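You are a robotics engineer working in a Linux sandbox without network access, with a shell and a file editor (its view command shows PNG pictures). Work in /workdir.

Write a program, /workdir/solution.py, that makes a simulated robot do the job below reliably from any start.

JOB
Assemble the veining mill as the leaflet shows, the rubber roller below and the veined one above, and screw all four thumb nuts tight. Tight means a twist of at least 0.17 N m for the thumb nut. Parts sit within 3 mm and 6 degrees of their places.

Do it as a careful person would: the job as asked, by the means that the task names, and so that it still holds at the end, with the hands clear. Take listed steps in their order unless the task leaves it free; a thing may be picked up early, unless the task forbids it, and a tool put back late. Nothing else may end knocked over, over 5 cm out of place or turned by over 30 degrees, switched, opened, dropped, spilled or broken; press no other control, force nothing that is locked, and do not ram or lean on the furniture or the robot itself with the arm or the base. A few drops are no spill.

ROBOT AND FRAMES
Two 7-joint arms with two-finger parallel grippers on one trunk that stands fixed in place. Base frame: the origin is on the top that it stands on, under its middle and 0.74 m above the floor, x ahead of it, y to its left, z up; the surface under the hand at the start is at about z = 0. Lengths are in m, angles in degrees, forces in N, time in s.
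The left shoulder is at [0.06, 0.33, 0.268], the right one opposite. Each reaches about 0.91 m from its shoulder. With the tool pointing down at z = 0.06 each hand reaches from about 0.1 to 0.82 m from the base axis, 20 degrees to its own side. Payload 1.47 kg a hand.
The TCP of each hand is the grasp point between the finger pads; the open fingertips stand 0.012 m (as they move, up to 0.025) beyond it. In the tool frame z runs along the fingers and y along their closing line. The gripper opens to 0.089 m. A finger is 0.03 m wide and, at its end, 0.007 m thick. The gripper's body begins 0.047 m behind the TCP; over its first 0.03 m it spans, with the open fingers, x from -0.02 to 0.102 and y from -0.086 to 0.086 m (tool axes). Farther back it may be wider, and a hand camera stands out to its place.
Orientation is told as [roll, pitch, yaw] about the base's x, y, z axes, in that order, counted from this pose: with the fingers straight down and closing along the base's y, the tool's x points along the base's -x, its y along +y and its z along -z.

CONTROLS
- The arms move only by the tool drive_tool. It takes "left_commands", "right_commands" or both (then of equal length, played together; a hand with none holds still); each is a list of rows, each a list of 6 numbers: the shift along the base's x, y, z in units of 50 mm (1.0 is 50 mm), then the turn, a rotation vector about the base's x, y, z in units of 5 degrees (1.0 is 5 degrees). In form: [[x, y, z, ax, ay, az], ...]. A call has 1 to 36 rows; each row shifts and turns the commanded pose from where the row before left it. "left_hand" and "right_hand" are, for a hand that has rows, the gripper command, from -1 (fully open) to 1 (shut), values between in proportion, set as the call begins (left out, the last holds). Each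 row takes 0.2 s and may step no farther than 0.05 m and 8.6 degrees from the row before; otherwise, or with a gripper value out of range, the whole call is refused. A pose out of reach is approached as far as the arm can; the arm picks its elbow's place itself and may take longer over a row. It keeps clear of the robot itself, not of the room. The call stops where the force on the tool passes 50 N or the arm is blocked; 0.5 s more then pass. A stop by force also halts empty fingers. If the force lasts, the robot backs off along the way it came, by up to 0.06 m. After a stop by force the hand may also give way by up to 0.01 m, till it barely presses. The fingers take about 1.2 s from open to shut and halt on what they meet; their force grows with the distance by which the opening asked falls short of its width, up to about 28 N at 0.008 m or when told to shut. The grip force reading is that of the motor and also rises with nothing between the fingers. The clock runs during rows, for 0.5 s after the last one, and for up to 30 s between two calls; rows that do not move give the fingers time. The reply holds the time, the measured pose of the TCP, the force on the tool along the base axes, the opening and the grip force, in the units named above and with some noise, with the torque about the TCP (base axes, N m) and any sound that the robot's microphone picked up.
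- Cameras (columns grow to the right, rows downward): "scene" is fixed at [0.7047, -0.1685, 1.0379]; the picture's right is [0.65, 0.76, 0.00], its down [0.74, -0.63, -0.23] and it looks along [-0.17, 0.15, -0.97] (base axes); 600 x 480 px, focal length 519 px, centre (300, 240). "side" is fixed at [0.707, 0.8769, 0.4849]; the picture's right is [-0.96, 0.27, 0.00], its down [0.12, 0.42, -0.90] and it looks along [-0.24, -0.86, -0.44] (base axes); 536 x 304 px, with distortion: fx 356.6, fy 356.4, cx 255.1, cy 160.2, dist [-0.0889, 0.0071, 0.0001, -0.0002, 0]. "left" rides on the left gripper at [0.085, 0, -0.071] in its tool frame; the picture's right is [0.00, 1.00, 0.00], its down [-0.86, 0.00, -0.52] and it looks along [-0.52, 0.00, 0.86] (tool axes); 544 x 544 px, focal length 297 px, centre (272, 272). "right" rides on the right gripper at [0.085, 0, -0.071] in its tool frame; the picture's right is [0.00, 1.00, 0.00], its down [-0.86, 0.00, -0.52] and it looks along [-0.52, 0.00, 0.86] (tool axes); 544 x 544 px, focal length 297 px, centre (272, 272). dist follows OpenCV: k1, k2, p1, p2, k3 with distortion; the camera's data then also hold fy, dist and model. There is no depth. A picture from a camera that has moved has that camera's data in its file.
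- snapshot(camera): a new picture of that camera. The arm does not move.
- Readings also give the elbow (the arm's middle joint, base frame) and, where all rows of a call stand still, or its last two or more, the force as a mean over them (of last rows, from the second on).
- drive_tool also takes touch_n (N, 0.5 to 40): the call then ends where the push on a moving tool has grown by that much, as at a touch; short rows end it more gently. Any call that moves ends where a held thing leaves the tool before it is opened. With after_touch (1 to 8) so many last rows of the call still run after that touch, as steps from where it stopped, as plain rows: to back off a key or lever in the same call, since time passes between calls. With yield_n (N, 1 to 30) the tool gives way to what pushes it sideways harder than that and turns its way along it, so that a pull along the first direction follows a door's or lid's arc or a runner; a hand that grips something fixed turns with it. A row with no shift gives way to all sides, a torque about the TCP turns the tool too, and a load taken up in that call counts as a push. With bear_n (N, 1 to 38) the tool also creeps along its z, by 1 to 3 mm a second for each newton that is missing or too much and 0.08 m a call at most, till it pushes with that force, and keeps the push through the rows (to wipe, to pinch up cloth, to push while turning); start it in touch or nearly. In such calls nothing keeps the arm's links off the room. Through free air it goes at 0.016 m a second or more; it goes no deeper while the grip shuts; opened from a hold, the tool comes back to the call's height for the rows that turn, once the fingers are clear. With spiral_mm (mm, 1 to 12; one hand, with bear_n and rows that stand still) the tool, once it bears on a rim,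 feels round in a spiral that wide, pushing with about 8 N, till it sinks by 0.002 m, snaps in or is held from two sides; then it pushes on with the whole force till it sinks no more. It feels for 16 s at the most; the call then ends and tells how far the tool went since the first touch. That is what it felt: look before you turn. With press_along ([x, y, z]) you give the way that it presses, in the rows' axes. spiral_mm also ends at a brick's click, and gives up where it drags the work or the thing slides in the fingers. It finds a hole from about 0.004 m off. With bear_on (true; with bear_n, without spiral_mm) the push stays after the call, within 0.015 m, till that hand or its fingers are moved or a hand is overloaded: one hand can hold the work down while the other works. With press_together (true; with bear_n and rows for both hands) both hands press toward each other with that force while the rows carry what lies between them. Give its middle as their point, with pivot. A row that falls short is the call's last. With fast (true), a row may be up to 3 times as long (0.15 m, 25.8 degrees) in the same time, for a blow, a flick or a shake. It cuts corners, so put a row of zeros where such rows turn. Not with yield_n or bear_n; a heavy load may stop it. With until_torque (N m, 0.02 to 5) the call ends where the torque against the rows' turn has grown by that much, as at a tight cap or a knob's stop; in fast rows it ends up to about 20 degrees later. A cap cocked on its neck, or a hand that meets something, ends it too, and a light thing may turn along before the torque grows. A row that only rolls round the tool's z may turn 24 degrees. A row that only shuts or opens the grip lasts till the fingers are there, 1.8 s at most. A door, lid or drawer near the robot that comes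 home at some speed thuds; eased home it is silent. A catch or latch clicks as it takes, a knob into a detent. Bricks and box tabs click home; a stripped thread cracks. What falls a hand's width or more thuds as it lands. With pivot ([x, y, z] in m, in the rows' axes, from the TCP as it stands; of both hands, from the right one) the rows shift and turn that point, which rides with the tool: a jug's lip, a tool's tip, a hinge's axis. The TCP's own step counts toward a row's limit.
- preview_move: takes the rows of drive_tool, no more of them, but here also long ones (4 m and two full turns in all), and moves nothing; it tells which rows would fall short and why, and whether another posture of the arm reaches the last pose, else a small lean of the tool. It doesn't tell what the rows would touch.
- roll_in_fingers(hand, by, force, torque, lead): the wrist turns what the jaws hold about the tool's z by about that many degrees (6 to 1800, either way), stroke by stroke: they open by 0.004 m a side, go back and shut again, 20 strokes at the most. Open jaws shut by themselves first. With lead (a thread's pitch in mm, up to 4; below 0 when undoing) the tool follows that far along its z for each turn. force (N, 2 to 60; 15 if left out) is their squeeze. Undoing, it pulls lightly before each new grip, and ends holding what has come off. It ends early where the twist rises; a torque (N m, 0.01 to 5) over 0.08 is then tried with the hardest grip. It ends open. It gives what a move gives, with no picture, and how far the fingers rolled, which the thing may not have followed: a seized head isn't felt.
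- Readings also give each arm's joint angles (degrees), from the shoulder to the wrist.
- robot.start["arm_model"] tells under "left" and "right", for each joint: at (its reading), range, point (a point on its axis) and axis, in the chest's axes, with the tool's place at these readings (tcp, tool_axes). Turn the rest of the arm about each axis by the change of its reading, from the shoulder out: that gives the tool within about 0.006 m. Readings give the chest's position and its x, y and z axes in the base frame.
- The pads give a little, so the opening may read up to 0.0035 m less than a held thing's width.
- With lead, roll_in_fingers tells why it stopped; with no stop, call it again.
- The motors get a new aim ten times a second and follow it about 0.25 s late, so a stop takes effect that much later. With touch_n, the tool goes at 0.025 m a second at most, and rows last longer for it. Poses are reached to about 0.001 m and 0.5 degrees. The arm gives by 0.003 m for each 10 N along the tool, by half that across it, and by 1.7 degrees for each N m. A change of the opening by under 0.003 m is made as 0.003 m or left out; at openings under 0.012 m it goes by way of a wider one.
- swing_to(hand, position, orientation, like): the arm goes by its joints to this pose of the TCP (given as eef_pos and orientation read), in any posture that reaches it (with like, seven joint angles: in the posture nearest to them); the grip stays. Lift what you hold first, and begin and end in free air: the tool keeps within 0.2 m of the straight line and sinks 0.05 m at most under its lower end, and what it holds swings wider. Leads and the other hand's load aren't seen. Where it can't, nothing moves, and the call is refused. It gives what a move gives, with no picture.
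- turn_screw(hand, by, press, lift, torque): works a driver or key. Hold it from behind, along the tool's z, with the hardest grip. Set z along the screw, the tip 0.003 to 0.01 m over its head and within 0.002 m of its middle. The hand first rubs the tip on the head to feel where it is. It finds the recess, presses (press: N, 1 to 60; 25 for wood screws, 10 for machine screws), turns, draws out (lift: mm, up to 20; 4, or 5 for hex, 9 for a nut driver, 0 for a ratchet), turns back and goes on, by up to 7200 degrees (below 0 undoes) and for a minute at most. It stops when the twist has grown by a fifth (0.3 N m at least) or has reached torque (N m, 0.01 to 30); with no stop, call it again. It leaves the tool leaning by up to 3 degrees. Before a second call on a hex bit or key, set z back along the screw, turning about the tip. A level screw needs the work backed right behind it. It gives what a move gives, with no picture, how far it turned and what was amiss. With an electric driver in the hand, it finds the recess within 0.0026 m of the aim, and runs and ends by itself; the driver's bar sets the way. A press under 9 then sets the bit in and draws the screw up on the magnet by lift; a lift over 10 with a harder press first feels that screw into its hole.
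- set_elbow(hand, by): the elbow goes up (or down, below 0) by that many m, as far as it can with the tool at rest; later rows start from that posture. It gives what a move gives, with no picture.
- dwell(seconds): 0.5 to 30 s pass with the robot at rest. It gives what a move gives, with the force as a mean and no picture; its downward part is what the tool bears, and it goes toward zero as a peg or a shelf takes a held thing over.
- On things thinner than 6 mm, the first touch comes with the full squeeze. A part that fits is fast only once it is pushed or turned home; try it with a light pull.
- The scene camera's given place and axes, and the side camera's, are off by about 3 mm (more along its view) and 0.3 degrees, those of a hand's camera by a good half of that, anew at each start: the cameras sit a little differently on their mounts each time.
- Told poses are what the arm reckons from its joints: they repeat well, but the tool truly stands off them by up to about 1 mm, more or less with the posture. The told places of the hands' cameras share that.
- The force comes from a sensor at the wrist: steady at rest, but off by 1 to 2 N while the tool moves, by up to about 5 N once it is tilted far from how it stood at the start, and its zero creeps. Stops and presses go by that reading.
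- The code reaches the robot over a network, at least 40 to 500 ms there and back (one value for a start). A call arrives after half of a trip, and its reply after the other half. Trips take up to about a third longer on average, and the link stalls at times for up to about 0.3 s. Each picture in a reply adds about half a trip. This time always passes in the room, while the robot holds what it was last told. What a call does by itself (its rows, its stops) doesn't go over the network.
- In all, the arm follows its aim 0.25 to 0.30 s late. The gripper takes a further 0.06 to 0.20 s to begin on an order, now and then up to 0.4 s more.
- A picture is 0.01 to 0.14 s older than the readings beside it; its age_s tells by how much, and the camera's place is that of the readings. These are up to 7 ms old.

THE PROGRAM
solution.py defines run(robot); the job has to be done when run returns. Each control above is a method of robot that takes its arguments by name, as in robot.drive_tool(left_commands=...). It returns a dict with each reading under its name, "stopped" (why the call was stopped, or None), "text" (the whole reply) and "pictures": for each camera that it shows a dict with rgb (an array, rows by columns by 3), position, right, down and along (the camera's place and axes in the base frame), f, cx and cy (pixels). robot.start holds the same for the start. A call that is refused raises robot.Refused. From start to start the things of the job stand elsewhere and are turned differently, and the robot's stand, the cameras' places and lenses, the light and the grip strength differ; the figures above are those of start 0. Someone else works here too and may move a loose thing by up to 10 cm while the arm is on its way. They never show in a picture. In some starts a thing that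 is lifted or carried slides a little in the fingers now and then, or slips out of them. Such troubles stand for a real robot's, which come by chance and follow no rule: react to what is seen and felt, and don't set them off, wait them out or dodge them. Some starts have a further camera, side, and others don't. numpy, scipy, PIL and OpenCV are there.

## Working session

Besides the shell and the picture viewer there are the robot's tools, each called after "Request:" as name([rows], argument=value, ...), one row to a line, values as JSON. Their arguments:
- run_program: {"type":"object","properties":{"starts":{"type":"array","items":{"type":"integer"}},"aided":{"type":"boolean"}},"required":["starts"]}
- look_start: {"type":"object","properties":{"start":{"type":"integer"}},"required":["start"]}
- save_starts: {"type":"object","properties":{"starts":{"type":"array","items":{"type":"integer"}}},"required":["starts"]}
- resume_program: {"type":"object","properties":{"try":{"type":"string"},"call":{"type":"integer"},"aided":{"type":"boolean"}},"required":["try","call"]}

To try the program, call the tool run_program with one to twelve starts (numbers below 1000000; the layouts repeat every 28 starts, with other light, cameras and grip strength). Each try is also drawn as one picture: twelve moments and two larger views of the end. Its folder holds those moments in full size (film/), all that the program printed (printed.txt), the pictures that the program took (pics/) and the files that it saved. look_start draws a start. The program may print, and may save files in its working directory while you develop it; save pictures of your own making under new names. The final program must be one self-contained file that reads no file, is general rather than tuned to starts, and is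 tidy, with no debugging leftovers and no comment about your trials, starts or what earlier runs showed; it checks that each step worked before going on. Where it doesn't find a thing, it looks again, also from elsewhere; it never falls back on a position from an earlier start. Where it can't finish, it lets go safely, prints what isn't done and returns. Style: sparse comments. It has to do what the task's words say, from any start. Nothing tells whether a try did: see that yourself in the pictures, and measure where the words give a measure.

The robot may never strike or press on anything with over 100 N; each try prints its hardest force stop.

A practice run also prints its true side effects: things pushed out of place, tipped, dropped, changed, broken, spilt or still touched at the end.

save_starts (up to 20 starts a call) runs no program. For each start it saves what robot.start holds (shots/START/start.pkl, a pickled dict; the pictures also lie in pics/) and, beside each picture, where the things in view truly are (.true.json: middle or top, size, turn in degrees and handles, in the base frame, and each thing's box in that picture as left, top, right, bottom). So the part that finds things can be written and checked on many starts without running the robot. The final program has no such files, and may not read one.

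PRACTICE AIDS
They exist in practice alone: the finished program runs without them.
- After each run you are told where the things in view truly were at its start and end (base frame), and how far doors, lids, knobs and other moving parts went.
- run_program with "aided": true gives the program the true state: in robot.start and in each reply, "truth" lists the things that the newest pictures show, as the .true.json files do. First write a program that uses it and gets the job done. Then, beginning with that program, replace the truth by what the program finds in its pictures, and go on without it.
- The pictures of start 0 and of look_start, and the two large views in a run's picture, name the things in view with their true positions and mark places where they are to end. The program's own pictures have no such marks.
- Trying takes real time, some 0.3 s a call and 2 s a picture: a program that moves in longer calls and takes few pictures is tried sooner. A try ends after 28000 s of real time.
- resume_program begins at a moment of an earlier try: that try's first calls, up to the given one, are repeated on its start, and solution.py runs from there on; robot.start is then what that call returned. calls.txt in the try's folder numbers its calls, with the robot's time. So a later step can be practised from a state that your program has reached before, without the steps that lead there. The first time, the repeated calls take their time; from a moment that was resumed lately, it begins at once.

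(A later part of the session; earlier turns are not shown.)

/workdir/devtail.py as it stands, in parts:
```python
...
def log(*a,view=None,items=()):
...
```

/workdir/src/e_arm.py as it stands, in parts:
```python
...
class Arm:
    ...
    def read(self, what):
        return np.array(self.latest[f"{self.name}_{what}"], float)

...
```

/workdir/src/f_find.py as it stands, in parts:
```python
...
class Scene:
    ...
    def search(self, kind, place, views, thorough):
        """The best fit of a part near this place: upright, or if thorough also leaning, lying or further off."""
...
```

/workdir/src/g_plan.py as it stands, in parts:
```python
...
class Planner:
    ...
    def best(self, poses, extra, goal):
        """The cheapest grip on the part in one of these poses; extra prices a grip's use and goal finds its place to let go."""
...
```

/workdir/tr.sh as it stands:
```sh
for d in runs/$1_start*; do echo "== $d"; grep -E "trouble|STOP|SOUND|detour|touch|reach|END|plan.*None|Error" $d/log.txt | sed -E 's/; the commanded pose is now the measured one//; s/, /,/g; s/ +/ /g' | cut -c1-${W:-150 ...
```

Request:
run_program(starts=[112,124,126,127,128,132,137,138], aided=true)

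```text
start 112: the program ran to its end; ended at 1398 s after 758 calls; force stops 0; side effects: none; picture: runs/036_start112/film.png
truly, at the start (base frame, m): feed plate middle [0.475, -0.294, 0.036], turned 54.0 degrees; bottom bearing middle [0.613, 0.19, 0.022], turned -36.0 degrees; middle bearing middle [0.368, 0.407, 0.03], turned 125.0 degrees; top bearing middle [0.327, 0.062, 0.02], turned 36.0 degrees; spring pad middle [0.522, 0.117, 0.015], turned -145.0 degrees; yoke bar middle [0.634, 0.345, 0.014], turned -22.0 degrees; feed plate middle [0.602, 0.082, 0.036], turned 34.0 degrees; bottom bearing middle [0.56, 0.425, 0.022], turned 114.0 degrees; middle bearing middle [0.393, 0.202, 0.03], turned 99.0 degrees; top bearing middle [0.321, 0.198, 0.02], turned -13.0 degrees; spring pad middle [0.292, 0.318, 0.015], turned 29.0 degrees; yoke bar middle [0.433, 0.385, 0.014], turned 36.0 degrees; rubber roller middle [0.478, -0.129, 0.029], turned -4.0 degrees; veined roller middle [0.622, -0.225, 0.033], turned 103.0 degrees; thumb nut middle [0.579, 0.34, 0.017], turned 158.0 degrees; thumb nut middle [0.311, 0.366, 0.017], turned -17.0 degrees
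truly, at the end (base frame, m): feed plate middle [0.469, 0.02, 0.05], turned 90.0 degrees; bottom bearing middle [0.425, -0.038, 0.036], turned -90.0 degrees; middle bearing middle [0.425, 0.078, 0.07], turned 90.0 degrees; top bearing middle [0.425, -0.038, 0.102], turned 90.0 degrees; spring pad middle [0.424, -0.038, 0.112], turned -134.0 degrees; yoke bar middle [0.425, 0.078, 0.124], turned 90.0 degrees; feed plate middle [0.381, 0.02, 0.05], turned 90.0 degrees; bottom bearing middle [0.425, 0.078, 0.036], turned 90.0 degrees; middle bearing middle [0.425, -0.038, 0.07], turned 90.0 degrees; top bearing middle [0.425, 0.078, 0.102], turned -90.0 degrees; spring pad middle [0.424, 0.078, 0.112], turned 3.0 degrees; yoke bar middle [0.425, -0.038, 0.124], turned -90.0 degrees; rubber roller middle [0.425, 0.02, 0.049], turned 90.0 degrees; veined roller middle [0.425, 0.032, 0.091], turned 90.0 degrees; thumb nut middle [0.399, 0.078, 0.141], turned 19.0 degrees; thumb nut middle [0.451, -0.038, 0.141], turned -139.0 degrees
undone []

start 124: the program ran to its end; ended at 891 s after 471 calls; force stops 0; side effects: none; picture: runs/036_start124/film.png
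truly, at the start (base frame, m): feed plate middle [0.549, -0.02, 0.036], turned -166.0 degrees; bottom bearing middle [0.568, 0.275, 0.022], turned -160.0 degrees; middle bearing middle [0.433, 0.371, 0.03], turned 1.0 degrees; top bearing middle [0.55, 0.153, 0.02], turned 24.0 degrees; spring pad middle [0.623, 0.259, 0.015], turned -139.0 degrees; yoke bar middle [0.461, 0.155, 0.014], turned 167.0 degrees; feed plate middle [0.622, 0.12, 0.036], turned -109.0 degrees; bottom bearing middle [0.504, 0.227, 0.022], turned -50.0 degrees; middle bearing middle [0.342, 0.187, 0.03], turned 138.0 degrees; top bearing middle [0.284, 0.28, 0.017], turned -106.0 degrees; spring pad middle [0.629, 0.211, 0.015], turned 51.0 degrees; yoke bar middle [0.299, 0.373, 0.014], turned 162.0 degrees; rubber roller middle [0.582, -0.13, 0.029], turned 160.0 degrees; veined roller middle [0.415, -0.234, 0.043], turned 90.0 degrees; thumb nut middle [0.404, 0.439, 0.011], turned -73.0 degrees; thumb nut middle [0.423, 0.271, 0.017], turned -124.0 degrees
truly, at the end (base frame, m): feed plate middle [0.469, 0.02, 0.05], turned -90.0 degrees; bottom bearing middle [0.425, 0.078, 0.036], turned 90.0 degrees; middle bearing middle [0.433, 0.371, 0.03], turned 1.0 degrees; top bearing middle [0.55, 0.153, 0.02], turned 24.0 degrees; spring pad middle [0.623, 0.259, 0.015], turned -139.0 degrees; yoke bar middle [0.461, 0.155, 0.014], turned 167.0 degrees; feed plate middle [0.381, 0.02, 0.05], turned -90.0 degrees; bottom bearing middle [0.425, -0.038, 0.036], turned -90.0 degrees; middle bearing middle [0.342, 0.187, 0.03], turned 138.0 degrees; top bearing middle [0.284, 0.28, 0.017], turned -106.0 degrees; spring pad middle [0.629, 0.211, 0.015], turned 51.0 degrees; yoke bar middle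 [0.299, 0.373, 0.014], turned 162.0 degrees; rubber roller middle [0.51, 0.019, 0.029], turned 90.0 degrees; veined roller middle [0.415, -0.234, 0.043], turned 90.0 degrees; thumb nut middle [0.404, 0.439, 0.011], turned -73.0 degrees; thumb nut middle [0.423, 0.271, 0.017], turned -124.0 degrees
undone ['1 x rubber roller not fitted', '2 x middle bearing not fitted', '1 x veined roller not fitted', '2 x top bearing not fitted', '2 x spring pad not fitted', '2 x yoke bar not fitted', '4 x thumb nut not fitted']
eat)
                                                            ~~~~~~~~^^^^^^^^^^^^^^^^
  File "solution.py", line 1668, in install
    raise Trouble(f"a {kind.name} could not be fitted: {reason}")
<run_path>.Trouble: a rubber roller could not be fitted: there is no room to take the rubber roller

start 126: the program ran to its end; ended at 2469 s after 1379 calls; force stops 0; side effects: mill mid0 on the floor; picture: runs/036_start126/film.png
truly, at the start (base frame, m): feed plate middle [0.376, -0.168, 0.036], turned 94.0 degrees; bottom bearing middle [0.398, 0.19, 0.022], turned -11.0 degrees; middle bearing middle [0.616, 0.114, 0.03], turned 87.0 degrees; top bearing middle [0.322, -0.105, 0.02], turned -157.0 degrees; spring pad middle [0.575, 0.245, 0.015], turned -137.0 degrees; yoke bar middle [0.349, 0.317, 0.014], turned 111.0 degrees; feed plate middle [0.634, -0.036, 0.036], turned -93.0 degrees; bottom bearing middle [0.324, 0.136, 0.022], turned -127.0 degrees; middle bearing middle [0.454, 0.249, 0.03], turned 144.0 degrees; top bearing middle [0.559, 0.432, 0.017], turned 21.0 degrees; spring pad middle [0.531, 0.204, 0.015], turned 93.0 degrees; yoke bar middle [0.572, 0.163, 0.014], turned -86.0 degrees; rubber roller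 middle [0.609, -0.161, 0.029], turned -60.0 degrees; veined roller middle [0.377, -0.255, 0.033], turned -175.0 degrees; thumb nut middle [0.428, 0.344, 0.017], turned 169.0 degrees; thumb nut middle [0.48, 0.427, 0.017], turned 93.0 degrees
truly, at the end (base frame, m): feed plate middle [0.469, 0.02, 0.05], turned 90.0 degrees; bottom bearing middle [0.425, -0.038, 0.036], turned -90.0 degrees; middle bearing middle [1.468, 0.317, -0.728], turned -155.0 degrees; top bearing middle [0.322, -0.105, 0.02], turned -157.0 degrees; spring pad middle [0.575, 0.245, 0.015], turned -137.0 degrees; yoke bar middle [0.349, 0.317, 0.014], turned 111.0 degrees; feed plate middle [0.381, 0.02, 0.05], turned 90.0 degrees; bottom bearing middle [0.425, 0.078, 0.036], turned 90.0 degrees; middle bearing middle [0.425, -0.038, 0.07], turned -90.0 degrees; top bearing middle [0.559, 0.432, 0.017], turned 21.0 degrees; spring pad middle [0.531, 0.204, 0.015], turned 93.0 degrees; yoke bar middle [0.572, 0.163, 0.014], turned -86.0 degrees; rubber roller middle [0.424, 0.02, 0.049], turned 90.0 degrees; veined roller middle [0.377, -0.255, 0.033], turned -175.0 degrees; thumb nut middle [0.428, 0.344, 0.017], turned 169.0 degrees; thumb nut middle [0.48, 0.427, 0.017], turned 93.0 degrees
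undone ['1 x middle bearing not fitted', '1 x veined roller not fitted', '2 x top bearing not fitted', '2 x spring pad not fitted', '2 x yoke bar not fitted', '4 x thumb nut not fitted']
elf,kind,seat)
                                                            ~~~~~~~~^^^^^^^^^^^^^^^^
  File "solution.py", line 1668, in install
    raise Trouble(f"a {kind.name} could not be fitted: {reason}")
<run_path>.Trouble: a middle bearing could not be fitted: no middle bearing is to be seen

start 127: the program ran to its end; ended at 1080 s after 624 calls; force stops 0; side effects: none; picture: runs/036_start127/film.png
truly, at the start (base frame, m): feed plate middle [0.62, -0.18, 0.036], turned 87.0 degrees; bottom bearing middle [0.619, 0.338, 0.022], turned 146.0 degrees; middle bearing middle [0.44, -0.105, 0.03], turned -94.0 degrees; top bearing middle [0.626, 0.216, 0.02], turned 169.0 degrees; spring pad middle [0.311, -0.112, 0.015], turned -11.0 degrees; yoke bar middle [0.606, 0.27, 0.014], turned -113.0 degrees; feed plate middle [0.543, 0.071, 0.036], turned -152.0 degrees; bottom bearing middle [0.326, 0.42, 0.022], turned 27.0 degrees; middle bearing middle [0.277, 0.355, 0.026], turned -131.0 degrees; top bearing middle [0.404, 0.435, 0.017], turned -22.0 degrees; spring pad middle [0.487, 0.134, 0.015], turned -34.0 degrees; yoke bar middle [0.514, 0.438, 0.01], turned 78.0 degrees; rubber roller middle [0.535, -0.245, 0.033], turned 90.0 degrees; veined roller middle [0.386, -0.224, 0.033], turned -12.0 degrees; thumb nut middle [0.375, 0.152, 0.017], turned -128.0 degrees; thumb nut middle [0.491, 0.346, 0.017], turned 128.0 degrees
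truly, at the end (base frame, m): feed plate middle [0.381, 0.02, 0.05], turned 90.0 degrees; bottom bearing middle [0.425, 0.078, 0.036], turned 89.0 degrees; middle bearing middle [0.425, -0.038, 0.07], turned -90.0 degrees; top bearing middle [0.425, -0.038, 0.102], turned 90.0 degrees; yoke bar middle [0.425, -0.038, 0.124], turned -90.0 degrees; feed plate middle [0.469, 0.02, 0.05], turned -90.0 degrees; bottom bearing middle [0.425, -0.038, 0.036], turned -90.0 degrees; middle bearing middle [0.425, 0.078, 0.07], turned -90.0 degrees; top bearing middle [0.425, 0.078, 0.102], turned -90.0 degrees; spring pad middle [0.424, -0.038, 0.112], turned -91.0 degrees; yoke bar middle [0.425, 0.078, 0.124], turned -90.0 degrees; rubber roller middle [0.425, 0.019, 0.049], turned 90.0 degrees; veined roller middle [0.426, 0.032, 0.091], turned 90.0 degrees; thumb nut middle [0.451, 0.078, 0.141], turned 138.0 degrees; thumb nut middle [0.451, -0.038, 0.141], turned -16.0 degrees; thumb nut middle [0.399, -0.038, 0.141], turned -168.0 degrees
undone []

start 128: the program ran to its end; ended at 1041 s after 611 calls; force stops 0; side effects: none; picture: runs/036_start128/film.png
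truly, at the start (base frame, m): feed plate middle [0.55, -0.116, 0.036], turned 88.0 degrees; bottom bearing middle [0.605, 0.17, 0.022], turned -156.0 degrees; middle bearing middle [0.493, 0.433, 0.026], turned 1.0 degrees; top bearing middle [0.319, -0.041, 0.02], turned 3.0 degrees; spring pad middle [0.449, 0.35, 0.015], turned -142.0 degrees; yoke bar middle [0.365, 0.356, 0.014], turned 24.0 degrees; feed plate middle [0.611, -0.112, 0.036], turned 97.0 degrees; bottom bearing middle [0.642, 0.082, 0.02], turned 113.0 degrees; middle bearing middle [0.275, 0.334, 0.027], turned -134.0 degrees; top bearing middle [0.555, 0.29, 0.02], turned -40.0 degrees; spring pad middle [0.52, 0.119, 0.015], turned -90.0 degrees; yoke bar middle [0.61, 0.424, 0.014], turned -126.0 degrees; rubber roller middle [0.608, -0.366, 0.029], turned 23.0 degrees; veined roller middle [0.36, -0.261, 0.033], turned -159.0 degrees; thumb nut middle [0.557, 0.155, 0.017], turned -74.0 degrees; thumb nut middle [0.477, 0.282, 0.017], turned -167.0 degrees
truly, at the end (base frame, m): feed plate middle [0.469, 0.02, 0.05], turned 90.0 degrees; bottom bearing middle [0.425, -0.038, 0.036], turned 90.0 degrees; middle bearing middle [0.425, -0.038, 0.07], turned -90.0 degrees; top bearing middle [0.425, -0.038, 0.102], turned 90.0 degrees; spring pad middle [0.424, 0.078, 0.112], turned -179.0 degrees; yoke bar middle [0.424, 0.078, 0.124], turned 90.0 degrees; feed plate middle [0.381, 0.02, 0.05], turned 90.0 degrees; bottom bearing middle [0.425, 0.078, 0.036], turned 90.0 degrees; middle bearing middle [0.425, 0.078, 0.07], turned -90.0 degrees; top bearing middle [0.425, 0.078, 0.102], turned -90.0 degrees; spring pad middle [0.425, -0.038, 0.112], turned -54.0 degrees; yoke bar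 middle [0.425, -0.037, 0.124], turned 90.0 degrees; rubber roller middle [0.425, 0.02, 0.049], turned 90.0 degrees; veined roller middle [0.425, 0.032, 0.091], turned 90.0 degrees; thumb nut middle [0.451, -0.038, 0.141], turned -162.0 degrees; thumb nut middle [0.399, -0.038, 0.141], turned 79.0 degrees
undone []

start 132: the program ran to its end; ended at 1058 s after 580 calls; force stops 0; side effects: none; picture: runs/036_start132/film.png
truly, at the start (base frame, m): feed plate middle [0.625, -0.057, 0.036], turned -114.0 degrees; bottom bearing middle [0.405, 0.303, 0.022], turned -11.0 degrees; middle bearing middle [0.569, 0.438, 0.026], turned -164.0 degrees; top bearing middle [0.516, -0.105, 0.02], turned 106.0 degrees; spring pad middle [0.572, 0.132, 0.015], turned -12.0 degrees; yoke bar middle [0.474, 0.241, 0.014], turned 25.0 degrees; feed plate middle [0.623, 0.045, 0.036], turned 134.0 degrees; bottom bearing middle [0.295, 0.291, 0.022], turned -106.0 degrees; middle bearing middle [0.587, 0.323, 0.03], turned -15.0 degrees; top bearing middle [0.413, 0.143, 0.02], turned -117.0 degrees; spring pad middle [0.6, 0.367, 0.015], turned -111.0 degrees; yoke bar middle [0.385, 0.433, 0.013], turned 164.0 degrees; rubber roller middle [0.483, -0.273, 0.029], turned 65.0 degrees; veined roller middle [0.359, -0.191, 0.033], turned -84.0 degrees; thumb nut middle [0.552, 0.261, 0.017], turned 26.0 degrees; thumb nut middle [0.49, 0.345, 0.017], turned 147.0 degrees
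truly, at the end (base frame, m): feed plate middle [0.469, 0.02, 0.05], turned 90.0 degrees; bottom bearing middle [0.425, -0.038, 0.036], turned -90.0 degrees; middle bearing middle [0.425, 0.078, 0.07], turned -90.0 degrees; top bearing middle [0.425, -0.038, 0.102], turned 90.0 degrees; spring pad middle [0.424, 0.078, 0.112], turned -30.0 degrees; yoke bar middle [0.425, -0.038, 0.124], turned 90.0 degrees; feed plate middle [0.381, 0.02, 0.05], turned -90.0 degrees; bottom bearing middle [0.425, 0.078, 0.036], turned -90.0 degrees; middle bearing middle [0.425, -0.038, 0.07], turned -90.0 degrees; top bearing middle [0.425, 0.078, 0.102], turned -90.0 degrees; spring pad middle [0.424, -0.038, 0.112], turned -142.0 degrees; yoke bar middle [0.424, 0.078, 0.124], turned 90.0 degrees; rubber roller middle [0.425, 0.021, 0.049], turned -90.0 degrees; veined roller middle [0.425, 0.033, 0.091], turned 90.0 degrees; thumb nut middle [0.399, -0.038, 0.141], turned -126.0 degrees; thumb nut middle [0.451, 0.078, 0.141], turned 18.0 degrees
undone []

start 137: the program ran to its end; ended at 1479 s after 781 calls; force stops 0; side effects: none; picture: runs/036_start137/film.png
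truly, at the start (base frame, m): feed plate middle [0.617, -0.019, 0.036], turned -7.0 degrees; bottom bearing middle [0.505, -0.106, 0.022], turned 43.0 degrees; middle bearing middle [0.521, 0.005, 0.03], turned 175.0 degrees; top bearing middle [0.388, 0.161, 0.02], turned -64.0 degrees; spring pad middle [0.578, 0.289, 0.015], turned 3.0 degrees; yoke bar middle [0.535, 0.285, 0.014], turned 0.0 degrees; feed plate middle [0.575, -0.124, 0.036], turned -142.0 degrees; bottom bearing middle [0.395, 0.254, 0.022], turned 3.0 degrees; middle bearing middle [0.611, 0.18, 0.03], turned 165.0 degrees; top bearing middle [0.346, 0.273, 0.02], turned 70.0 degrees; spring pad middle [0.433, 0.313, 0.015], turned 100.0 degrees; yoke bar middle [0.477, 0.397, 0.014], turned 16.0 degrees; rubber roller middle [0.603, -0.305, 0.029], turned 97.0 degrees; veined roller middle [0.415, -0.234, 0.043], turned 90.0 degrees; thumb nut middle [0.475, 0.157, 0.017], turned 61.0 degrees; thumb nut middle [0.606, 0.354, 0.017], turned -120.0 degrees
truly, at the end (base frame, m): feed plate middle [0.381, 0.02, 0.05], turned 90.0 degrees; bottom bearing middle [0.425, 0.078, 0.036], turned 90.0 degrees; middle bearing middle [0.425, 0.078, 0.07], turned 90.0 degrees; top bearing middle [0.425, -0.039, 0.102], turned -90.0 degrees; spring pad middle [0.425, 0.078, 0.112], turned -21.0 degrees; yoke bar middle [0.424, -0.038, 0.124], turned -90.0 degrees; feed plate middle [0.469, 0.02, 0.05], turned -90.0 degrees; bottom bearing middle [0.425, -0.038, 0.036], turned -90.0 degrees; middle bearing middle [0.425, -0.038, 0.07], turned 90.0 degrees; top bearing middle [0.425, 0.078, 0.102], turned -90.0 degrees; spring pad middle [0.424, -0.039, 0.112], turned 63.0 degrees; yoke bar middle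 [0.425, 0.078, 0.124], turned -90.0 degrees; rubber roller middle [0.425, 0.02, 0.049], turned -90.0 degrees; veined roller middle [0.425, 0.032, 0.091], turned 90.0 degrees; thumb nut middle [0.399, -0.038, 0.141], turned -47.0 degrees; thumb nut middle [0.451, -0.038, 0.141], turned 29.0 degrees
undone []

start 138: the program ran to its end; ended at 1124 s after 605 calls; force stops 0; side effects: none; picture: runs/036_start138/film.png
truly, at the start (base frame, m): feed plate middle [0.618, -0.013, 0.036], turned -142.0 degrees; bottom bearing middle [0.486, 0.253, 0.022], turned 147.0 degrees; middle bearing middle [0.563, 0.308, 0.03], turned -139.0 degrees; top bearing middle [0.532, 0.11, 0.02], turned 149.0 degrees; spring pad middle [0.454, -0.122, 0.015], turned -140.0 degrees; yoke bar middle [0.529, 0.412, 0.014], turned 162.0 degrees; feed plate middle [0.607, 0.102, 0.036], turned 28.0 degrees; bottom bearing middle [0.495, 0.183, 0.022], turned 159.0 degrees; middle bearing middle [0.421, 0.256, 0.03], turned -106.0 degrees; top bearing middle [0.342, 0.371, 0.02], turned -130.0 degrees; spring pad middle [0.45, 0.132, 0.015], turned -78.0 degrees; yoke bar middle [0.429, 0.364, 0.014], turned -105.0 degrees; rubber roller middle [0.603, -0.166, 0.029], turned 68.0 degrees; veined roller middle [0.363, -0.172, 0.033], turned -113.0 degrees; thumb nut middle [0.623, 0.38, 0.017], turned -122.0 degrees; thumb nut middle [0.645, 0.319, 0.009], turned -174.0 degrees
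truly, at the end (base frame, m): feed plate middle [0.381, 0.02, 0.05], turned -90.0 degrees; bottom bearing middle [0.425, -0.038, 0.036], turned 90.0 degrees; middle bearing middle [0.425, 0.078, 0.07], turned 90.0 degrees; top bearing middle [0.425, -0.038, 0.102], turned 90.0 degrees; spring pad middle [0.425, -0.038, 0.112], turned -180.0 degrees; yoke bar middle [0.425, -0.038, 0.124], turned -90.0 degrees; feed plate middle [0.469, 0.02, 0.05], turned 90.0 degrees; bottom bearing middle [0.425, 0.078, 0.036], turned 90.0 degrees; middle bearing middle [0.425, -0.038, 0.07], turned -90.0 degrees; top bearing middle [0.425, 0.078, 0.102], turned -90.0 degrees; spring pad middle [0.425, 0.078, 0.112], turned -141.0 degrees; yoke bar middle [0.426, 0.077, 0.124], turned -90.0 degrees; rubber roller middle [0.425, 0.02, 0.049], turned -90.0 degrees; veined roller middle [0.425, 0.032, 0.091], turned 90.0 degrees; thumb nut middle [0.399, -0.038, 0.141], turned 125.0 degrees; thumb nut middle [0.451, -0.038, 0.141], turned 80.0 degrees
undone []
```

```bash
cd /workdir; W=140 sh tr.sh 036 | uniq -f2 -c | cut -c1-160 | head -100
```

```text
      1 == runs/036_start112
      1  133 227.2 STOP stopped in row 7 (left hand): the held thing left the tool 
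      1  133 227.2 trouble the arm was stopped on its way 
      1  216 400.0 STOP stopped in row 8 (left hand): the held thing left the tool 
      1  216 400.0 trouble the arm was stopped on its way 
      1  373 703.4 trouble the fingers missed the part 
      1  593 1097.8 STOP stopped in row 6 (left hand): the held thing left the tool 
      1  593 1097.8 trouble the arm was stopped on its way 
      1  665 1233.1 STOP stopped in row 11 (left hand): the held thing left the tool 
      1  665 1233.1 trouble the arm was stopped on its way 
      1  758 1397.7 END [] 206.762852261 
      1 == runs/036_start124
      1  240 429.7 trouble the part is not where it was 
      1  261 470.8 SOUND ['heard: thud'] 
      1  261 470.8 STOP stopped in row 7 (right hand): the held thing left the tool 
      1  261 470.8 trouble the arm was stopped on its way 
      1  274 489.6 plan rubber roller False None 
      1  274 489.6 detour rubber roller 4 None 
      1  274 489.6 detour rubber roller 1 None 
      1  274 489.6 trouble there is no room to take the rubber roller 
      1  289 519.4 plan rubber roller False None 
      1  289 519.4 detour rubber roller 4 None 
      1  289 519.4 detour rubber roller 1 None 
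      1  289 519.4 trouble there is no room to take the rubber roller 
      1  304 549.6 plan rubber roller False None 
      1  304 549.6 detour rubber roller 4 None 
      1  304 549.6 detour rubber roller 1 None 
      1  304 549.6 trouble there is no room to take the rubber roller 
      1  319 579.5 plan rubber roller False None 
      1  319 579.5 detour rubber roller 4 None 
      1  319 579.5 detour rubber roller 1 None 
      1  319 579.5 trouble there is no room to take the rubber roller 
      1  334 609.6 plan rubber roller False None 
      1  334 609.6 detour rubber roller 4 None 
      1  334 609.6 detour rubber roller 1 None 
      1  334 609.6 trouble there is no room to take the rubber roller 
      1  349 639.4 plan rubber roller False None 
      1  349 639.4 detour rubber roller 4 None 
      1  349 639.4 detour rubber roller 1 None 
      1  349 639.4 trouble there is no room to take the rubber roller 
      1  364 668.8 plan rubber roller False None 
      1  364 668.8 detour rubber roller 4 None 
      1  364 668.8 detour rubber roller 1 None 
      1  364 668.8 trouble there is no room to take the rubber roller 
      1  379 700.3 plan rubber roller False None 
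      1  379 700.3 detour rubber roller 4 None 
      1  379 700.3 detour rubber roller 1 None 
      1  379 700.3 trouble there is no room to take the rubber roller 
      1  394 730.2 plan rubber roller False None 
      1  394 730.2 detour rubber roller 4 None 
      1  394 730.2 detour rubber roller 1 None 
      1  394 730.2 trouble there is no room to take the rubber roller 
      1  409 759.8 plan rubber roller False None 
      1  409 759.8 detour rubber roller 4 None 
      1  409 759.8 detour rubber roller 1 None 
      1  409 759.8 trouble there is no room to take the rubber roller 
      1  424 788.6 plan rubber roller False None 
      1  424 788.6 detour rubber roller 4 None 
      1  424 788.6 detour rubber roller 1 None 
      1  424 788.6 trouble there is no room to take the rubber roller 
      1  439 818.9 plan rubber roller False None 
      1  439 818.9 detour rubber roller 4 None 
      1  439 818.9 detour rubber roller 1 None 
      1  439 818.9 trouble there is no room to take the rubber roller 
      1  454 848.5 plan rubber roller False None 
      1  454 848.5 detour rubber roller 4 None 
      1  454 848.5 detour rubber roller 1 None 
      1  454 848.5 trouble there is no room to take the rubber roller 
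      1  469 878.6 plan rubber roller False None 
      1  469 878.6 detour rubber roller 4 None 
      1  469 878.6 detour rubber roller 1 None 
      1  469 878.6 trouble there is no room to take the rubber roller 
      1  471 891.4 END ['1 x rubber roller not fitted','2 x middle bearing not fitted','1 x veined roller not fitted','2 x top bearing not fitted','
      1 == runs/036_start126
      1  114 204.3 SOUND ['heard: thud'] 
      1  114 204.3 STOP stopped in row 6 (left hand): the held thing left the tool 
      1  114 204.3 trouble the arm was stopped on its way 
      1  248 477.1 STOP stopped in row 6 (right hand): the held thing left the tool 
      1  248 477.1 trouble the arm was stopped on its way 
      1  292 562.5 SOUND ['heard: thud,thud'] 
      1  292 562.5 STOP stopped in row 4 (left hand): the held thing left the tool 
      1  292 562.5 trouble the arm was stopped on its way 
     16  438 816.1 trouble no middle bearing is to be seen 
      1 1379 2468.5 END ['1 x middle bearing not fitted','1 x veined roller not fitted','2 x top bearing not fitted','2 x spring pad not fitted','2 
      1 == runs/036_start127
      1  142 231.3 SOUND ['heard: thud'] 
      1  142 231.3 STOP stopped in row 13 (left hand): the held thing left the tool 
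      1  142 231.3 trouble the arm was stopped on its way 
      1  174 292.2 STOP stopped in row 7 (left hand): the held thing left the tool 
      1  174 292.2 trouble the arm was stopped on its way 
      1  624 1079.4 END [] 149.90678358 
      1 == runs/036_start128
      1  143 229.7 trouble the part is not where it was 
      1  611 1040.7 END [] 149.138895085 
      1 == runs/036_start132
      1  191 347.3 trouble the part is not where it was 
      1  348 640.8 STOP stopped in row 8 (right hand): the held thing left the tool 
      1  348 640.8 trouble the arm was stopped on its way 
      1  580 1058.1 END [] 132.428348359 
      1 == runs/036_start137
```

```bash
cd /workdir && grep -n -A14 "===== rubber" runs/036_start124/log.txt | cut -c1-220; echo; grep -B7 -A6 "thud" runs/036_start126/log.txt | cut -c1-220 | head -60; for r in runs/03[256]_*; do grep -h -B3 "left the tool; the commanded pose is now the measured one \[" $r/log.txt | grep -E "legs|carry" | cut -c1-250 | sed -E 's/; the commanded pose is now the measured one//; s/\(.* hand\): the held thing left the tool//'; done
```

```text
79: 234  415.1 ===== rubber roller [ 0.  0. 40.] 
80- 234  415.1 plan rubber roller True ('right', 6.9, 0.056, [582.2, -130.0, 49.1, 180.0, 0.0, -19.4], [-0.0, 0.0, 20.1, 180.0, 0.0, 180.0], [425.0, 19.5, 95.4, 180.0, -0.0, 90.0]) 
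81- 240  429.7 hover [-0.0009  0.003   0.    ] 2.6 0.09 <o015>
82- 240  429.7 trouble the part is not where it was 
83- 251  444.6 inspect rubber roller [ 0.5852 -0.1211  0.0289] 0 0.57 
84- 251  444.6 plan rubber roller True ('right', 7.4, 0.056, [585.1, -121.1, 49.0, 180.0, 0.2, 160.5], [0.0, -0.0, 20.1, 180.0, 0.0, -0.0], [425.0, 19.5, 95.4, 180.0, -0.0, 90.0]) 
85- 256  457.9 hover [ 0.0002  0.0002 -0.    ] 0.0 0.57 <o016>
86- 258  463.3 gripped 0.0396 27.7 [-0.2, -0.1, -0.1, 0.0, 0.0, 0.0] [0. 0. 0.] 
87- 258  463.3 legs [[545.3, 19.5, 136.0, 180.0, -0.0, 90.0], [425.0, 19.5, 204.2, 180.0, -0.0, 90.0]] 
88- 261  470.8 SOUND ['heard: thud'] 
89- 261  470.8 STOP stopped in row 7 (right hand): the held thing left the tool; the commanded pose is now the measured one 
90- 261  470.8 carry stopped in row 7 (right hand): the held thing left the tool; the commanded pose is now the measured one [545.8, 18.8, 205.1, 179.9, 0.0, 90.1] 0.0065 
91- 261  470.8 trouble the arm was stopped on its way 
92- 274  489.6 inspect rubber roller [0.5103 0.0181 0.0289] 0 0.42 
93- 274  489.6 plan rubber roller False None 

 103  178.1 frame [-0.2, 0.6, -0.3, 0.0, -0.0, 0.0] 0.54 
 103  178.1 seated [0.2, -0.5, 0.8, 0.2, 0.1, -0.1] 0.66 <o003>
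 103  178.1 ===== feed plate [ 0. 44. 14.] 
 103  178.1 plan feed plate True ('left', 0.9, 0.074, [629.8, -36.2, 68.8, -180.0, -5.0, -2.8], [0.0, 5.0, 59.8, -180.0, -5.0, -90.0], [376.1, 19.8, 82.3, -180.0, -5.0, -0.1]) 
 109  190.2 hover [-0.0011 -0.0004 -0.    ] 0.4 0.38 <o004>
 111  197.0 gripped 0.0581 27.6 [0.0, 0.6, -0.3, 0.0, -0.1, -0.2] [-0.9  0.4  2.9] 
 111  197.0 legs [[419.9, -128.5, 152.3, -180.0, -5.0, -0.1], [376.1, 19.8, 223.8, -180.0, -5.0, -0.1]] 
 114  204.3 SOUND ['heard: thud'] 
 114  204.3 STOP stopped in row 6 (left hand): the held thing left the tool; the commanded pose is now the measured one 
 114  204.3 carry stopped in row 6 (left hand): the held thing left the tool; the commanded pose is now the measured one [419.5, -129.2, 206.9, 179.9, -5.0, -0.1] 0.0331 
 114  204.3 trouble the arm was stopped on its way 
 127  225.3 inspect feed plate [ 0.4057 -0.1284  0.0221] 70 0.55 
 127  225.3 plan feed plate False ('right', 5.0, 0.074, [381.2, -129.3, 46.5, -179.5, -40.2, 1.5], [0.0, 14.6, 57.8, 180.0, 30.0, 90.0], [417.8, -127.2, 66.8, 180.0, 30.0, -28.2]) 
 132  251.0 hover [-0.0004  0.0003  0.    ] 0.2 0.58 <o005>
--
 282  542.9 frame [0.1, 0.4, -0.0, -0.0, 0.0, -0.1] 0.43 
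 282  542.9 seated [-0.1, -0.4, 0.1, -0.0, -0.0, 0.1] 0.53 <o021>
 282  542.9 ===== middle bearing [-58.   0.  40.] 
 282  542.9 plan middle bearing True ('left', 0.1, 0.04, [616.5, 113.8, 63.0, 180.0, -0.0, -2.7], [-0.0, -0.0, 54.0, -180.0, 0.0, -90.0], [425.1, -38.3, 102.5, -180.0, -0.0, -0.1]) 
 288  553.0 hover [-0.0002 -0.0007 -0.    ] 0.3 0.51 <o022>
 290  558.7 gripped 0.0239 28.0 [0.5, -0.4, -0.7, 0.2, 0.0, 0.1] [ 0.1 -0.1  0.6] 
 290  558.7 legs [[493.4, -111.9, 146.4, -180.0, -0.0, -0.1], [425.1, -38.3, 218.0, -180.0, -0.0, -0.1]] 
 292  562.5 SOUND ['heard: thud, thud'] 
 292  562.5 STOP stopped in row 4 (left hand): the held thing left the tool; the commanded pose is now the measured one 
 292  562.5 carry stopped in row 4 (left hand): the held thing left the tool; the commanded pose is now the measured one [583.4, 53.2, 146.7, -179.8, 0.0, -2.2] 0.0 
 292  562.5 trouble the arm was stopped on its way 
 356  648.4 found veined roller [ 0.3777 -0.2549  0.0317] 5 0.51 True 
 356  648.4 found middle bearing [0.4543 0.2489 0.03  ] 0 0.45 True 
 356  648.4 found spring pad [0.5752 0.2446 0.0145] 0 0.63 True 
 267  435.2 legs [[553.9, 26.2, 114.9, -180.0, -0.0, 90.1], [424.7, 37.5, 208.9, -180.0, -0.0, 90.1]] 
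 269  438.8 carry stopped  [490.5, -289.1, 120.9, 179.9, -0.4, -68.5] 0.0135 
 419  679.4 legs [[424.8, -37.5, 194.0, -180.0, 0.0, 0.1]] 
 420  682.6 carry stopped in row 11  [335.1, 182.5, 194.0, -179.9, -0.1, -84.3] 0.0 
 208  374.2 legs [[424.6, 152.3, 134.0, -180.0, 0.0, 0.1], [424.8, 78.8, 205.0, -180.0, 0.0, 0.1]] 
 211  381.1 carry stopped in row 7  [424.8, 152.1, 205.1, -179.9, 0.0, 0.2] 0.0 
 352  643.0 legs [[543.6, -54.8, 103.0, -180.0, 0.0, 0.1], [425.1, -37.2, 197.0, -180.0, 0.0, 0.1]] 
 354  647.0 carry stopped  [557.0, 25.7, 106.2, 179.9, 0.6, -9.8] 0.0 
 261  422.4 legs [[424.9, 151.1, 146.1, 180.0, -0.0, -0.0], [424.9, 77.6, 218.0, 180.0, -0.0, -0.0]] 
 262  423.9 carry stopped in row 5  [457.0, 402.2, 106.1, -179.9, -0.2, 25.3] 0.0 
 511  829.6 legs [[537.2, 149.1, 100.0, -180.0, 5.0, -90.0], [450.9, 75.9, 194.0, -180.0, 5.0, -90.0]] 
 512  831.4 carry stopped in row 5  [298.9, 358.4, 81.4, -179.8, 4.8, -34.0] 0.0 
 182  313.7 legs [[543.1, -106.4, 133.3, -180.0, -0.0, -0.1], [424.6, -88.3, 205.0, -180.0, -0.0, -0.1]] 
 183  315.9 carry stopped in row 7  [512.7, 128.5, 127.5, 180.0, 0.0, 90.8] 0.0 
 257  449.9 legs [[545.0, -30.5, 132.4, 180.0, -0.0, 89.9], [424.7, -30.3, 204.1, 180.0, -0.0, 89.9]] 
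 258  452.1 carry stopped in row 7  [599.0, -160.8, 132.5, 179.7, 0.2, 117.8] 0.018 
 278  490.4 legs [[545.0, -30.5, 132.4, 180.0, -0.0, 89.9], [424.7, -30.3, 204.1, 180.0, -0.0, 89.9]] 
 279  492.3 carry stopped in row 6  [598.0, -163.3, 107.5, -179.9, 0.0, -61.4] 0.0124 
 364  630.9 legs [[553.8, -96.4, 114.9, 180.0, -0.0, 89.9], [424.7, -30.3, 208.9, 180.0, -0.0, 89.9]] 
 366  634.9 carry stopped  [485.4, -207.8, 140.1, 179.0, -1.2, 50.7] 0.0 
 663 1120.6 legs [[537.2, 100.7, 100.0, -180.0, 0.0, -90.1], [398.8, 27.7, 194.0, -180.0, 0.0, -90.1]] 
 665 1124.1 carry stopped  [517.3, 201.0, 102.7, 179.5, 0.0, -61.2] 0.0 
 242  384.2 legs [[425.2, 101.4, 150.0, -180.0, -0.0, -0.0], [425.2, 27.9, 218.0, -180.0, -0.0, -0.0]] 
 243  386.7 carry stopped in row 8  [627.1, 60.0, 149.9, -179.8, 0.2, 77.2] 0.0 
 307  490.9 legs [[543.7, -30.2, 103.0, -180.0, -0.0, -0.0], [425.2, -88.1, 197.0, -180.0, -0.0, -0.0]] 
 310  497.3 carry stopped in row 8  [543.3, -29.3, 188.6, 180.0, 0.0, 0.0] 0.0 
 966 1853.5 legs [[533.9, -54.0, 99.0, -180.0, -0.0, -0.1], [425.0, -38.0, 194.0, -180.0, -0.0, -0.1]] 
 968 1857.8 carry stopped  [543.9, -31.0, 99.0, 180.0, 0.1, -2.4] 0.0 
1041 1965.9 legs [[561.6, 19.8, 97.5, -180.0, -0.0, -0.1], [425.0, -38.0, 194.0, -180.0, -0.0, -0.1]] 
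1042 1967.7 carry stopped in row 6  [437.5, 279.0, 85.8, 180.0, -0.1, -28.3] 0.0 
 304  495.8 legs [[553.6, -46.0, 114.9, 180.0, -0.0, 90.0], [424.5, 20.0, 208.9, 180.0, -0.0, 90.0]] 
 306  499.4 carry stopped  [405.4, -230.0, 125.0, 179.5, -4.0, 9.3] 0.0 
 441  719.4 legs [[571.2, 94.1, 98.3, -180.0, 5.0, -0.0], [434.6, -38.0, 194.0, -180.0, 5.0, -0.0]] 
 444  725.8 carry stopped in row 5  [571.5, 94.7, 134.4, 179.8, 4.9, 0.1] 0.0 
 411  720.1 legs [[489.8, 147.6, 100.0, -180.0, 0.0, -90.0], [450.9, -41.7, 194.0, -180.0, 0.0, -90.0]] 
 413  724.2 carry stopped  [476.7, 185.6, 108.4, 179.3, 1.0, -81.7] 0.0 
  95  176.3 legs [[551.8, 19.4, 157.0, -180.0, 10.0, -0.1], [475.4, 19.5, 225.0, -180.0, 10.0, -0.1]] 
  96  178.6 carry stopped in row 8  [549.8, -26.7, 149.1, -179.8, 9.9, -76.3] 0.0115 
 132  224.7 legs [[543.3, -55.7, 133.6, -180.0, -0.0, -0.1], [424.8, -37.7, 205.0, -180.0, -0.0, -0.1]] 
 133  227.2 carry stopped in row 7  [559.9, 425.1, 133.8, 180.0, -0.2, 24.3] 0.0 
 214  395.6 legs [[493.1, -111.2, 132.4, -180.0, -0.0, -0.1], [424.8, -37.7, 205.0, -180.0, -0.0, -0.1]] 
 216  400.0 carry stopped in row 8  [561.8, 62.2, 131.9, -179.8, 0.0, 30.9] 0.0 
 592 1095.3 legs [[489.8, 147.5, 100.0, -180.0, 0.0, -90.1], [450.8, -41.7, 194.0, -180.0, 0.0, -90.1]] 
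 593 1097.8 carry stopped in row 6  [314.9, 364.6, 100.1, 180.0, -0.3, -26.8] 0.0 
 663 1228.5 legs [[489.8, 151.5, 100.0, -180.0, -0.0, -0.1], [450.9, 78.3, 194.0, -180.0, -0.0, -0.1]] 
 665 1233.1 carry stopped in row 11  [497.4, 168.7, 99.9, -179.9, -0.1, 2.4] 0.0 
 258  463.3 legs [[545.3, 19.5, 136.0, 180.0, -0.0, 90.0], [425.0, 19.5, 204.2, 180.0, -0.0, 90.0]] 
 261  470.8 carry stopped in row 7  [545.8, 18.8, 205.1, 179.9, 0.0, 90.1] 0.0065 
 111  197.0 legs [[419.9, -128.5, 152.3, -180.0, -5.0, -0.1], [376.1, 19.8, 223.8, -180.0, -5.0, -0.1]] 
 114  204.3 carry stopped in row 6  [419.5, -129.2, 206.9, 179.9, -5.0, -0.1] 0.0331 
 247  475.2 legs [[545.4, 19.5, 132.6, 180.0, -0.0, 89.9], [425.1, 19.7, 204.1, 180.0, -0.0, 89.9]] 
 248  477.1 carry stopped in row 6  [609.5, -161.0, 107.3, -180.0, 0.0, 119.6] 0.0 
 290  558.7 legs [[493.4, -111.9, 146.4, -180.0, -0.0, -0.1], [425.1, -38.3, 218.0, -180.0, -0.0, -0.1]] 
 292  562.5 carry stopped in row 4  [583.4, 53.2, 146.7, -179.8, 0.0, -2.2] 0.0 
 140  226.1 legs [[493.2, -111.2, 133.1, -180.0, -0.0, 0.0], [424.8, -37.7, 205.0, -180.0, -0.0, 0.0]] 
 142  231.3 carry stopped in row 13  [556.8, 114.2, 132.0, -179.9, -0.1, 28.0] 0.0 
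 173  289.9 legs [[493.2, -111.2, 133.1, -180.0, -0.0, 0.0], [424.8, -37.7, 205.0, -180.0, -0.0, 0.0]] 
 174  292.2 carry stopped in row 7  [565.5, 149.8, 132.4, -179.8, 0.0, 32.4] 0.0 
 347  638.6 legs [[407.9, 77.7, 194.3, 180.0, 20.0, 179.9]] 
 348  640.8 carry stopped in row 8  [398.1, 150.0, 120.3, -179.9, 20.0, 153.7] 0.0 
 298  564.3 legs [[553.5, -109.4, 115.1, -180.0, -0.0, 89.9], [424.7, 19.6, 209.1, -180.0, -0.0, 89.9]] 
 300  568.5 carry stopped in row 8  [512.1, -150.1, 115.6, -179.8, 0.0, 89.9] 0.0 
 389  737.4 legs [[493.4, 150.9, 103.0, -180.0, 0.0, -0.1], [424.8, 77.6, 197.0, -180.0, 0.0, -0.1]] 
 392  744.3 carry stopped in row 7  [492.9, 150.6, 176.3, 180.0, -0.1, -0.2] 0.0 
 627 1183.7 legs [[536.8, -56.4, 100.0, -180.0, 0.0, -0.1], [450.6, -38.5, 194.0, -180.0, 0.0, -0.1]] 
 629 1189.4 carry stopped in row 14  [562.0, 91.0, 98.9, -179.7, -0.1, 44.0] 0.0 
```

```bash
cd /workdir && cat > slips.py <<'E'
import re,glob,sys,numpy as np
rows=[]
for d in sorted(sum((glob.glob(f'runs/{r}_*') for r in sys.argv[1:]),[])):
    L=open(d+'/log.txt').read().split('\n')
    for i,l in enumerate(L):
        if ' carry stopped' in l and 'left the tool' in l:
            tool=np.array(eval(re.search(r'(\[.*\])',l)[1])); w=float(l.split()[-1])
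            j=max(k for k in range(i) if re.search(r' (plan|detour) .*\(',L[k])); name=' '.join(L[j].split()[3:5]); grip=eval(L[j][L[j].index('('):])
            g=max(k for k in range(i) if ' gripped ' in L[k]); dt=float(l.split()[1])-float(L[g].split()[1])
            pick=np.array([x for x in grip if isinstance(x,list)][0]); best=None
            for m in L[i:]:
                if '=====' in m or ' hover ' in m: break
                r=re.search(r'(inspect|found) '+name+r' \[(.*)\] (\d+)',m)
                if r:
                    P=np.array(r[2].split(),float)*1e3; dd=np.linalg.norm(P[:2]-tool[:2])
                    if best is None or dd<best[0]: best=(dd,P,int(r[3]))
            rows.append((name,f"{d[5:]:13s} dt{dt:4.1f} up{tool[2]-pick[2]:4.0f} gone{np.linalg.norm(tool[:2]-pick[:2]):4.0f} at {tool[:2].round()} w{w*1e3:3.0f} -> "+(f"{(best[1][:2]-tool[:2]).round()} d{best[0]:.0f} tilt {best[2]}" if best else 'LOST')))
for r in sorted(rows): print(f'{r[0]:15s}',r[1])
E
python slips.py 024 029 032 035 036
```

```text
bottom bearing  024_start1    dt 2.1 up 103 gone   2 at [271. 273.] w  0 -> [330. 110.] d348 tilt 1
bottom bearing  029_start1    dt 5.9 up 145 gone 140 at [418. 253.] w  0 -> [1. 1.] d1 tilt 0
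bottom bearing  032_start129  dt 6.9 up 155 gone  89 at [425. 152.] w  0 -> [-2.  0.] d2 tilt 0
bottom bearing  032_start131  dt 2.2 up  78 gone   1 at [513. 128.] w  0 -> [1. 1.] d1 tilt 1
bottom bearing  036_start112  dt 2.5 up  84 gone   0 at [560. 425.] w  0 -> [-6. 56.] d56 tilt 90
bottom bearing  036_start112  dt 4.4 up  82 gone 138 at [562.  62.] w  0 -> [29. 45.] d53 tilt 33
bottom bearing  036_start127  dt 2.3 up  82 gone   1 at [566. 150.] w  0 -> [ -2. -10.] d11 tilt 0
bottom bearing  036_start127  dt 5.2 up  82 gone 232 at [557. 114.] w  0 -> [ 8. 35.] d36 tilt 0
feed plate      024_start1    dt 1.9 up  51 gone   1 at [ 631. -134.] w 12 -> LOST
feed plate      024_start21   dt 1.4 up  39 gone   1 at [546. -52.] w 32 -> LOST
feed plate      035_start124  dt 2.3 up  79 gone   1 at [550. -27.] w 12 -> [-13. -10.] d17 tilt 68
feed plate      036_start126  dt 7.3 up 138 gone 230 at [ 420. -129.] w 33 -> [-14.   1.] d14 tilt 70
middle bearing  032_start130  dt 1.5 up  43 gone   1 at [457. 402.] w  0 -> [-0.  5.] d5 tilt 0
middle bearing  032_start135  dt 2.5 up  87 gone   1 at [627.  60.] w  0 -> [-21.   2.] d21 tilt 0
middle bearing  036_start126  dt 3.8 up  84 gone  69 at [583.  53.] w  0 -> [-129.  196.] d234 tilt 0
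rubber roller   029_start1    dt 4.5 up 150 gone 214 at [468. -42.] w  0 -> [ 17. -92.] d94 tilt 0
rubber roller   032_start131  dt 1.9 up  59 gone   1 at [ 598. -163.] w 12 -> [0. 0.] d0 tilt 0
rubber roller   032_start131  dt 2.2 up  84 gone   1 at [ 599. -161.] w 18 -> [-0. -2.] d2 tilt 0
rubber roller   036_start124  dt 7.5 up 156 gone 145 at [546.  19.] w  6 -> [-35.  -1.] d35 tilt 0
rubber roller   036_start126  dt 1.9 up  59 gone   1 at [ 610. -161.] w  0 -> [-10.  -1.] d10 tilt 0
spring pad      032_start136  dt 4.3 up  61 gone 343 at [544. -31.] w  0 -> [ 8. 26.] d27 tilt 2
thumb nut       024_start59   dt 3.1 up 154 gone   0 at [451. 330.] w  0 -> LOST
thumb nut       029_start95   dt 2.9 up 152 gone   1 at [543. 157.] w  0 -> [ 5. -4.] d6 tilt 90
thumb nut       029_start95   dt 4.4 up 157 gone 222 at [463.  13.] w  0 -> LOST
thumb nut       032_start130  dt 1.8 up  42 gone   1 at [299. 358.] w  0 -> [-2.  2.] d3 tilt 3
thumb nut       032_start131  dt 3.5 up  64 gone  93 at [517. 201.] w  0 -> [-16.  60.] d62 tilt 3
thumb nut       035_start112  dt 4.1 up  69 gone 241 at [477. 186.] w  0 -> [35. 11.] d37 tilt 0
thumb nut       036_start112  dt 2.5 up  61 gone   0 at [315. 365.] w  0 -> [-5.  1.] d5 tilt 2
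thumb nut       036_start112  dt 4.6 up  61 gone 190 at [497. 169.] w  0 -> [19. 20.] d28 tilt 91
thumb nut       036_start137  dt 5.7 up  60 gone 266 at [562.  91.] w  0 -> [ 6. 39.] d39 tilt 3
top bearing     032_start129  dt 4.0 up  64 gone 221 at [557.  26.] w  0 -> [-41.  32.] d52 tilt 149
top bearing     032_start135  dt 6.4 up 147 gone 210 at [543. -29.] w  0 -> [ 71. -22.] d75 tilt 1
top bearing     036_start132  dt 2.2 up  81 gone   1 at [398. 150.] w  0 -> [ 17. -10.] d19 tilt 5
top bearing     036_start137  dt 6.9 up 134 gone 191 at [493. 151.] w  0 -> [11. 29.] d31 tilt 159
veined roller   029_start95   dt 4.5 up 174 gone 247 at [429. -73.] w 13 -> [105.  44.] d114 tilt 5
veined roller   032_start114  dt 3.6 up  76 gone  48 at [ 490. -289.] w 14 -> [  8. -10.] d13 tilt 5
veined roller   032_start131  dt 4.0 up  93 gone 175 at [ 485. -208.] w  0 -> [-30. -31.] d43 tilt 4
veined roller   032_start139  dt 3.6 up  78 gone  32 at [ 405. -230.] w  0 -> [-11.  -2.] d11 tilt 5
veined roller   036_start137  dt 4.2 up  57 gone 136 at [ 512. -150.] w  0 -> [-13. -20.] d24 tilt 4
yoke bar        029_start95   dt 4.8 up 166 gone 157 at [428. 334.] w  0 -> [-14.   8.] d16 tilt 0
yoke bar        032_start114  dt 3.2 up 158 gone   1 at [335. 182.] w  0 -> [15.  2.] d15 tilt 2
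yoke bar        032_start136  dt 1.8 up  49 gone   0 at [438. 279.] w  0 -> [5. 7.] d9 tilt 1
yoke bar        032_start139  dt 6.4 up  97 gone 385 at [572.  95.] w  0 -> [-14.  30.] d33 tilt 1
```

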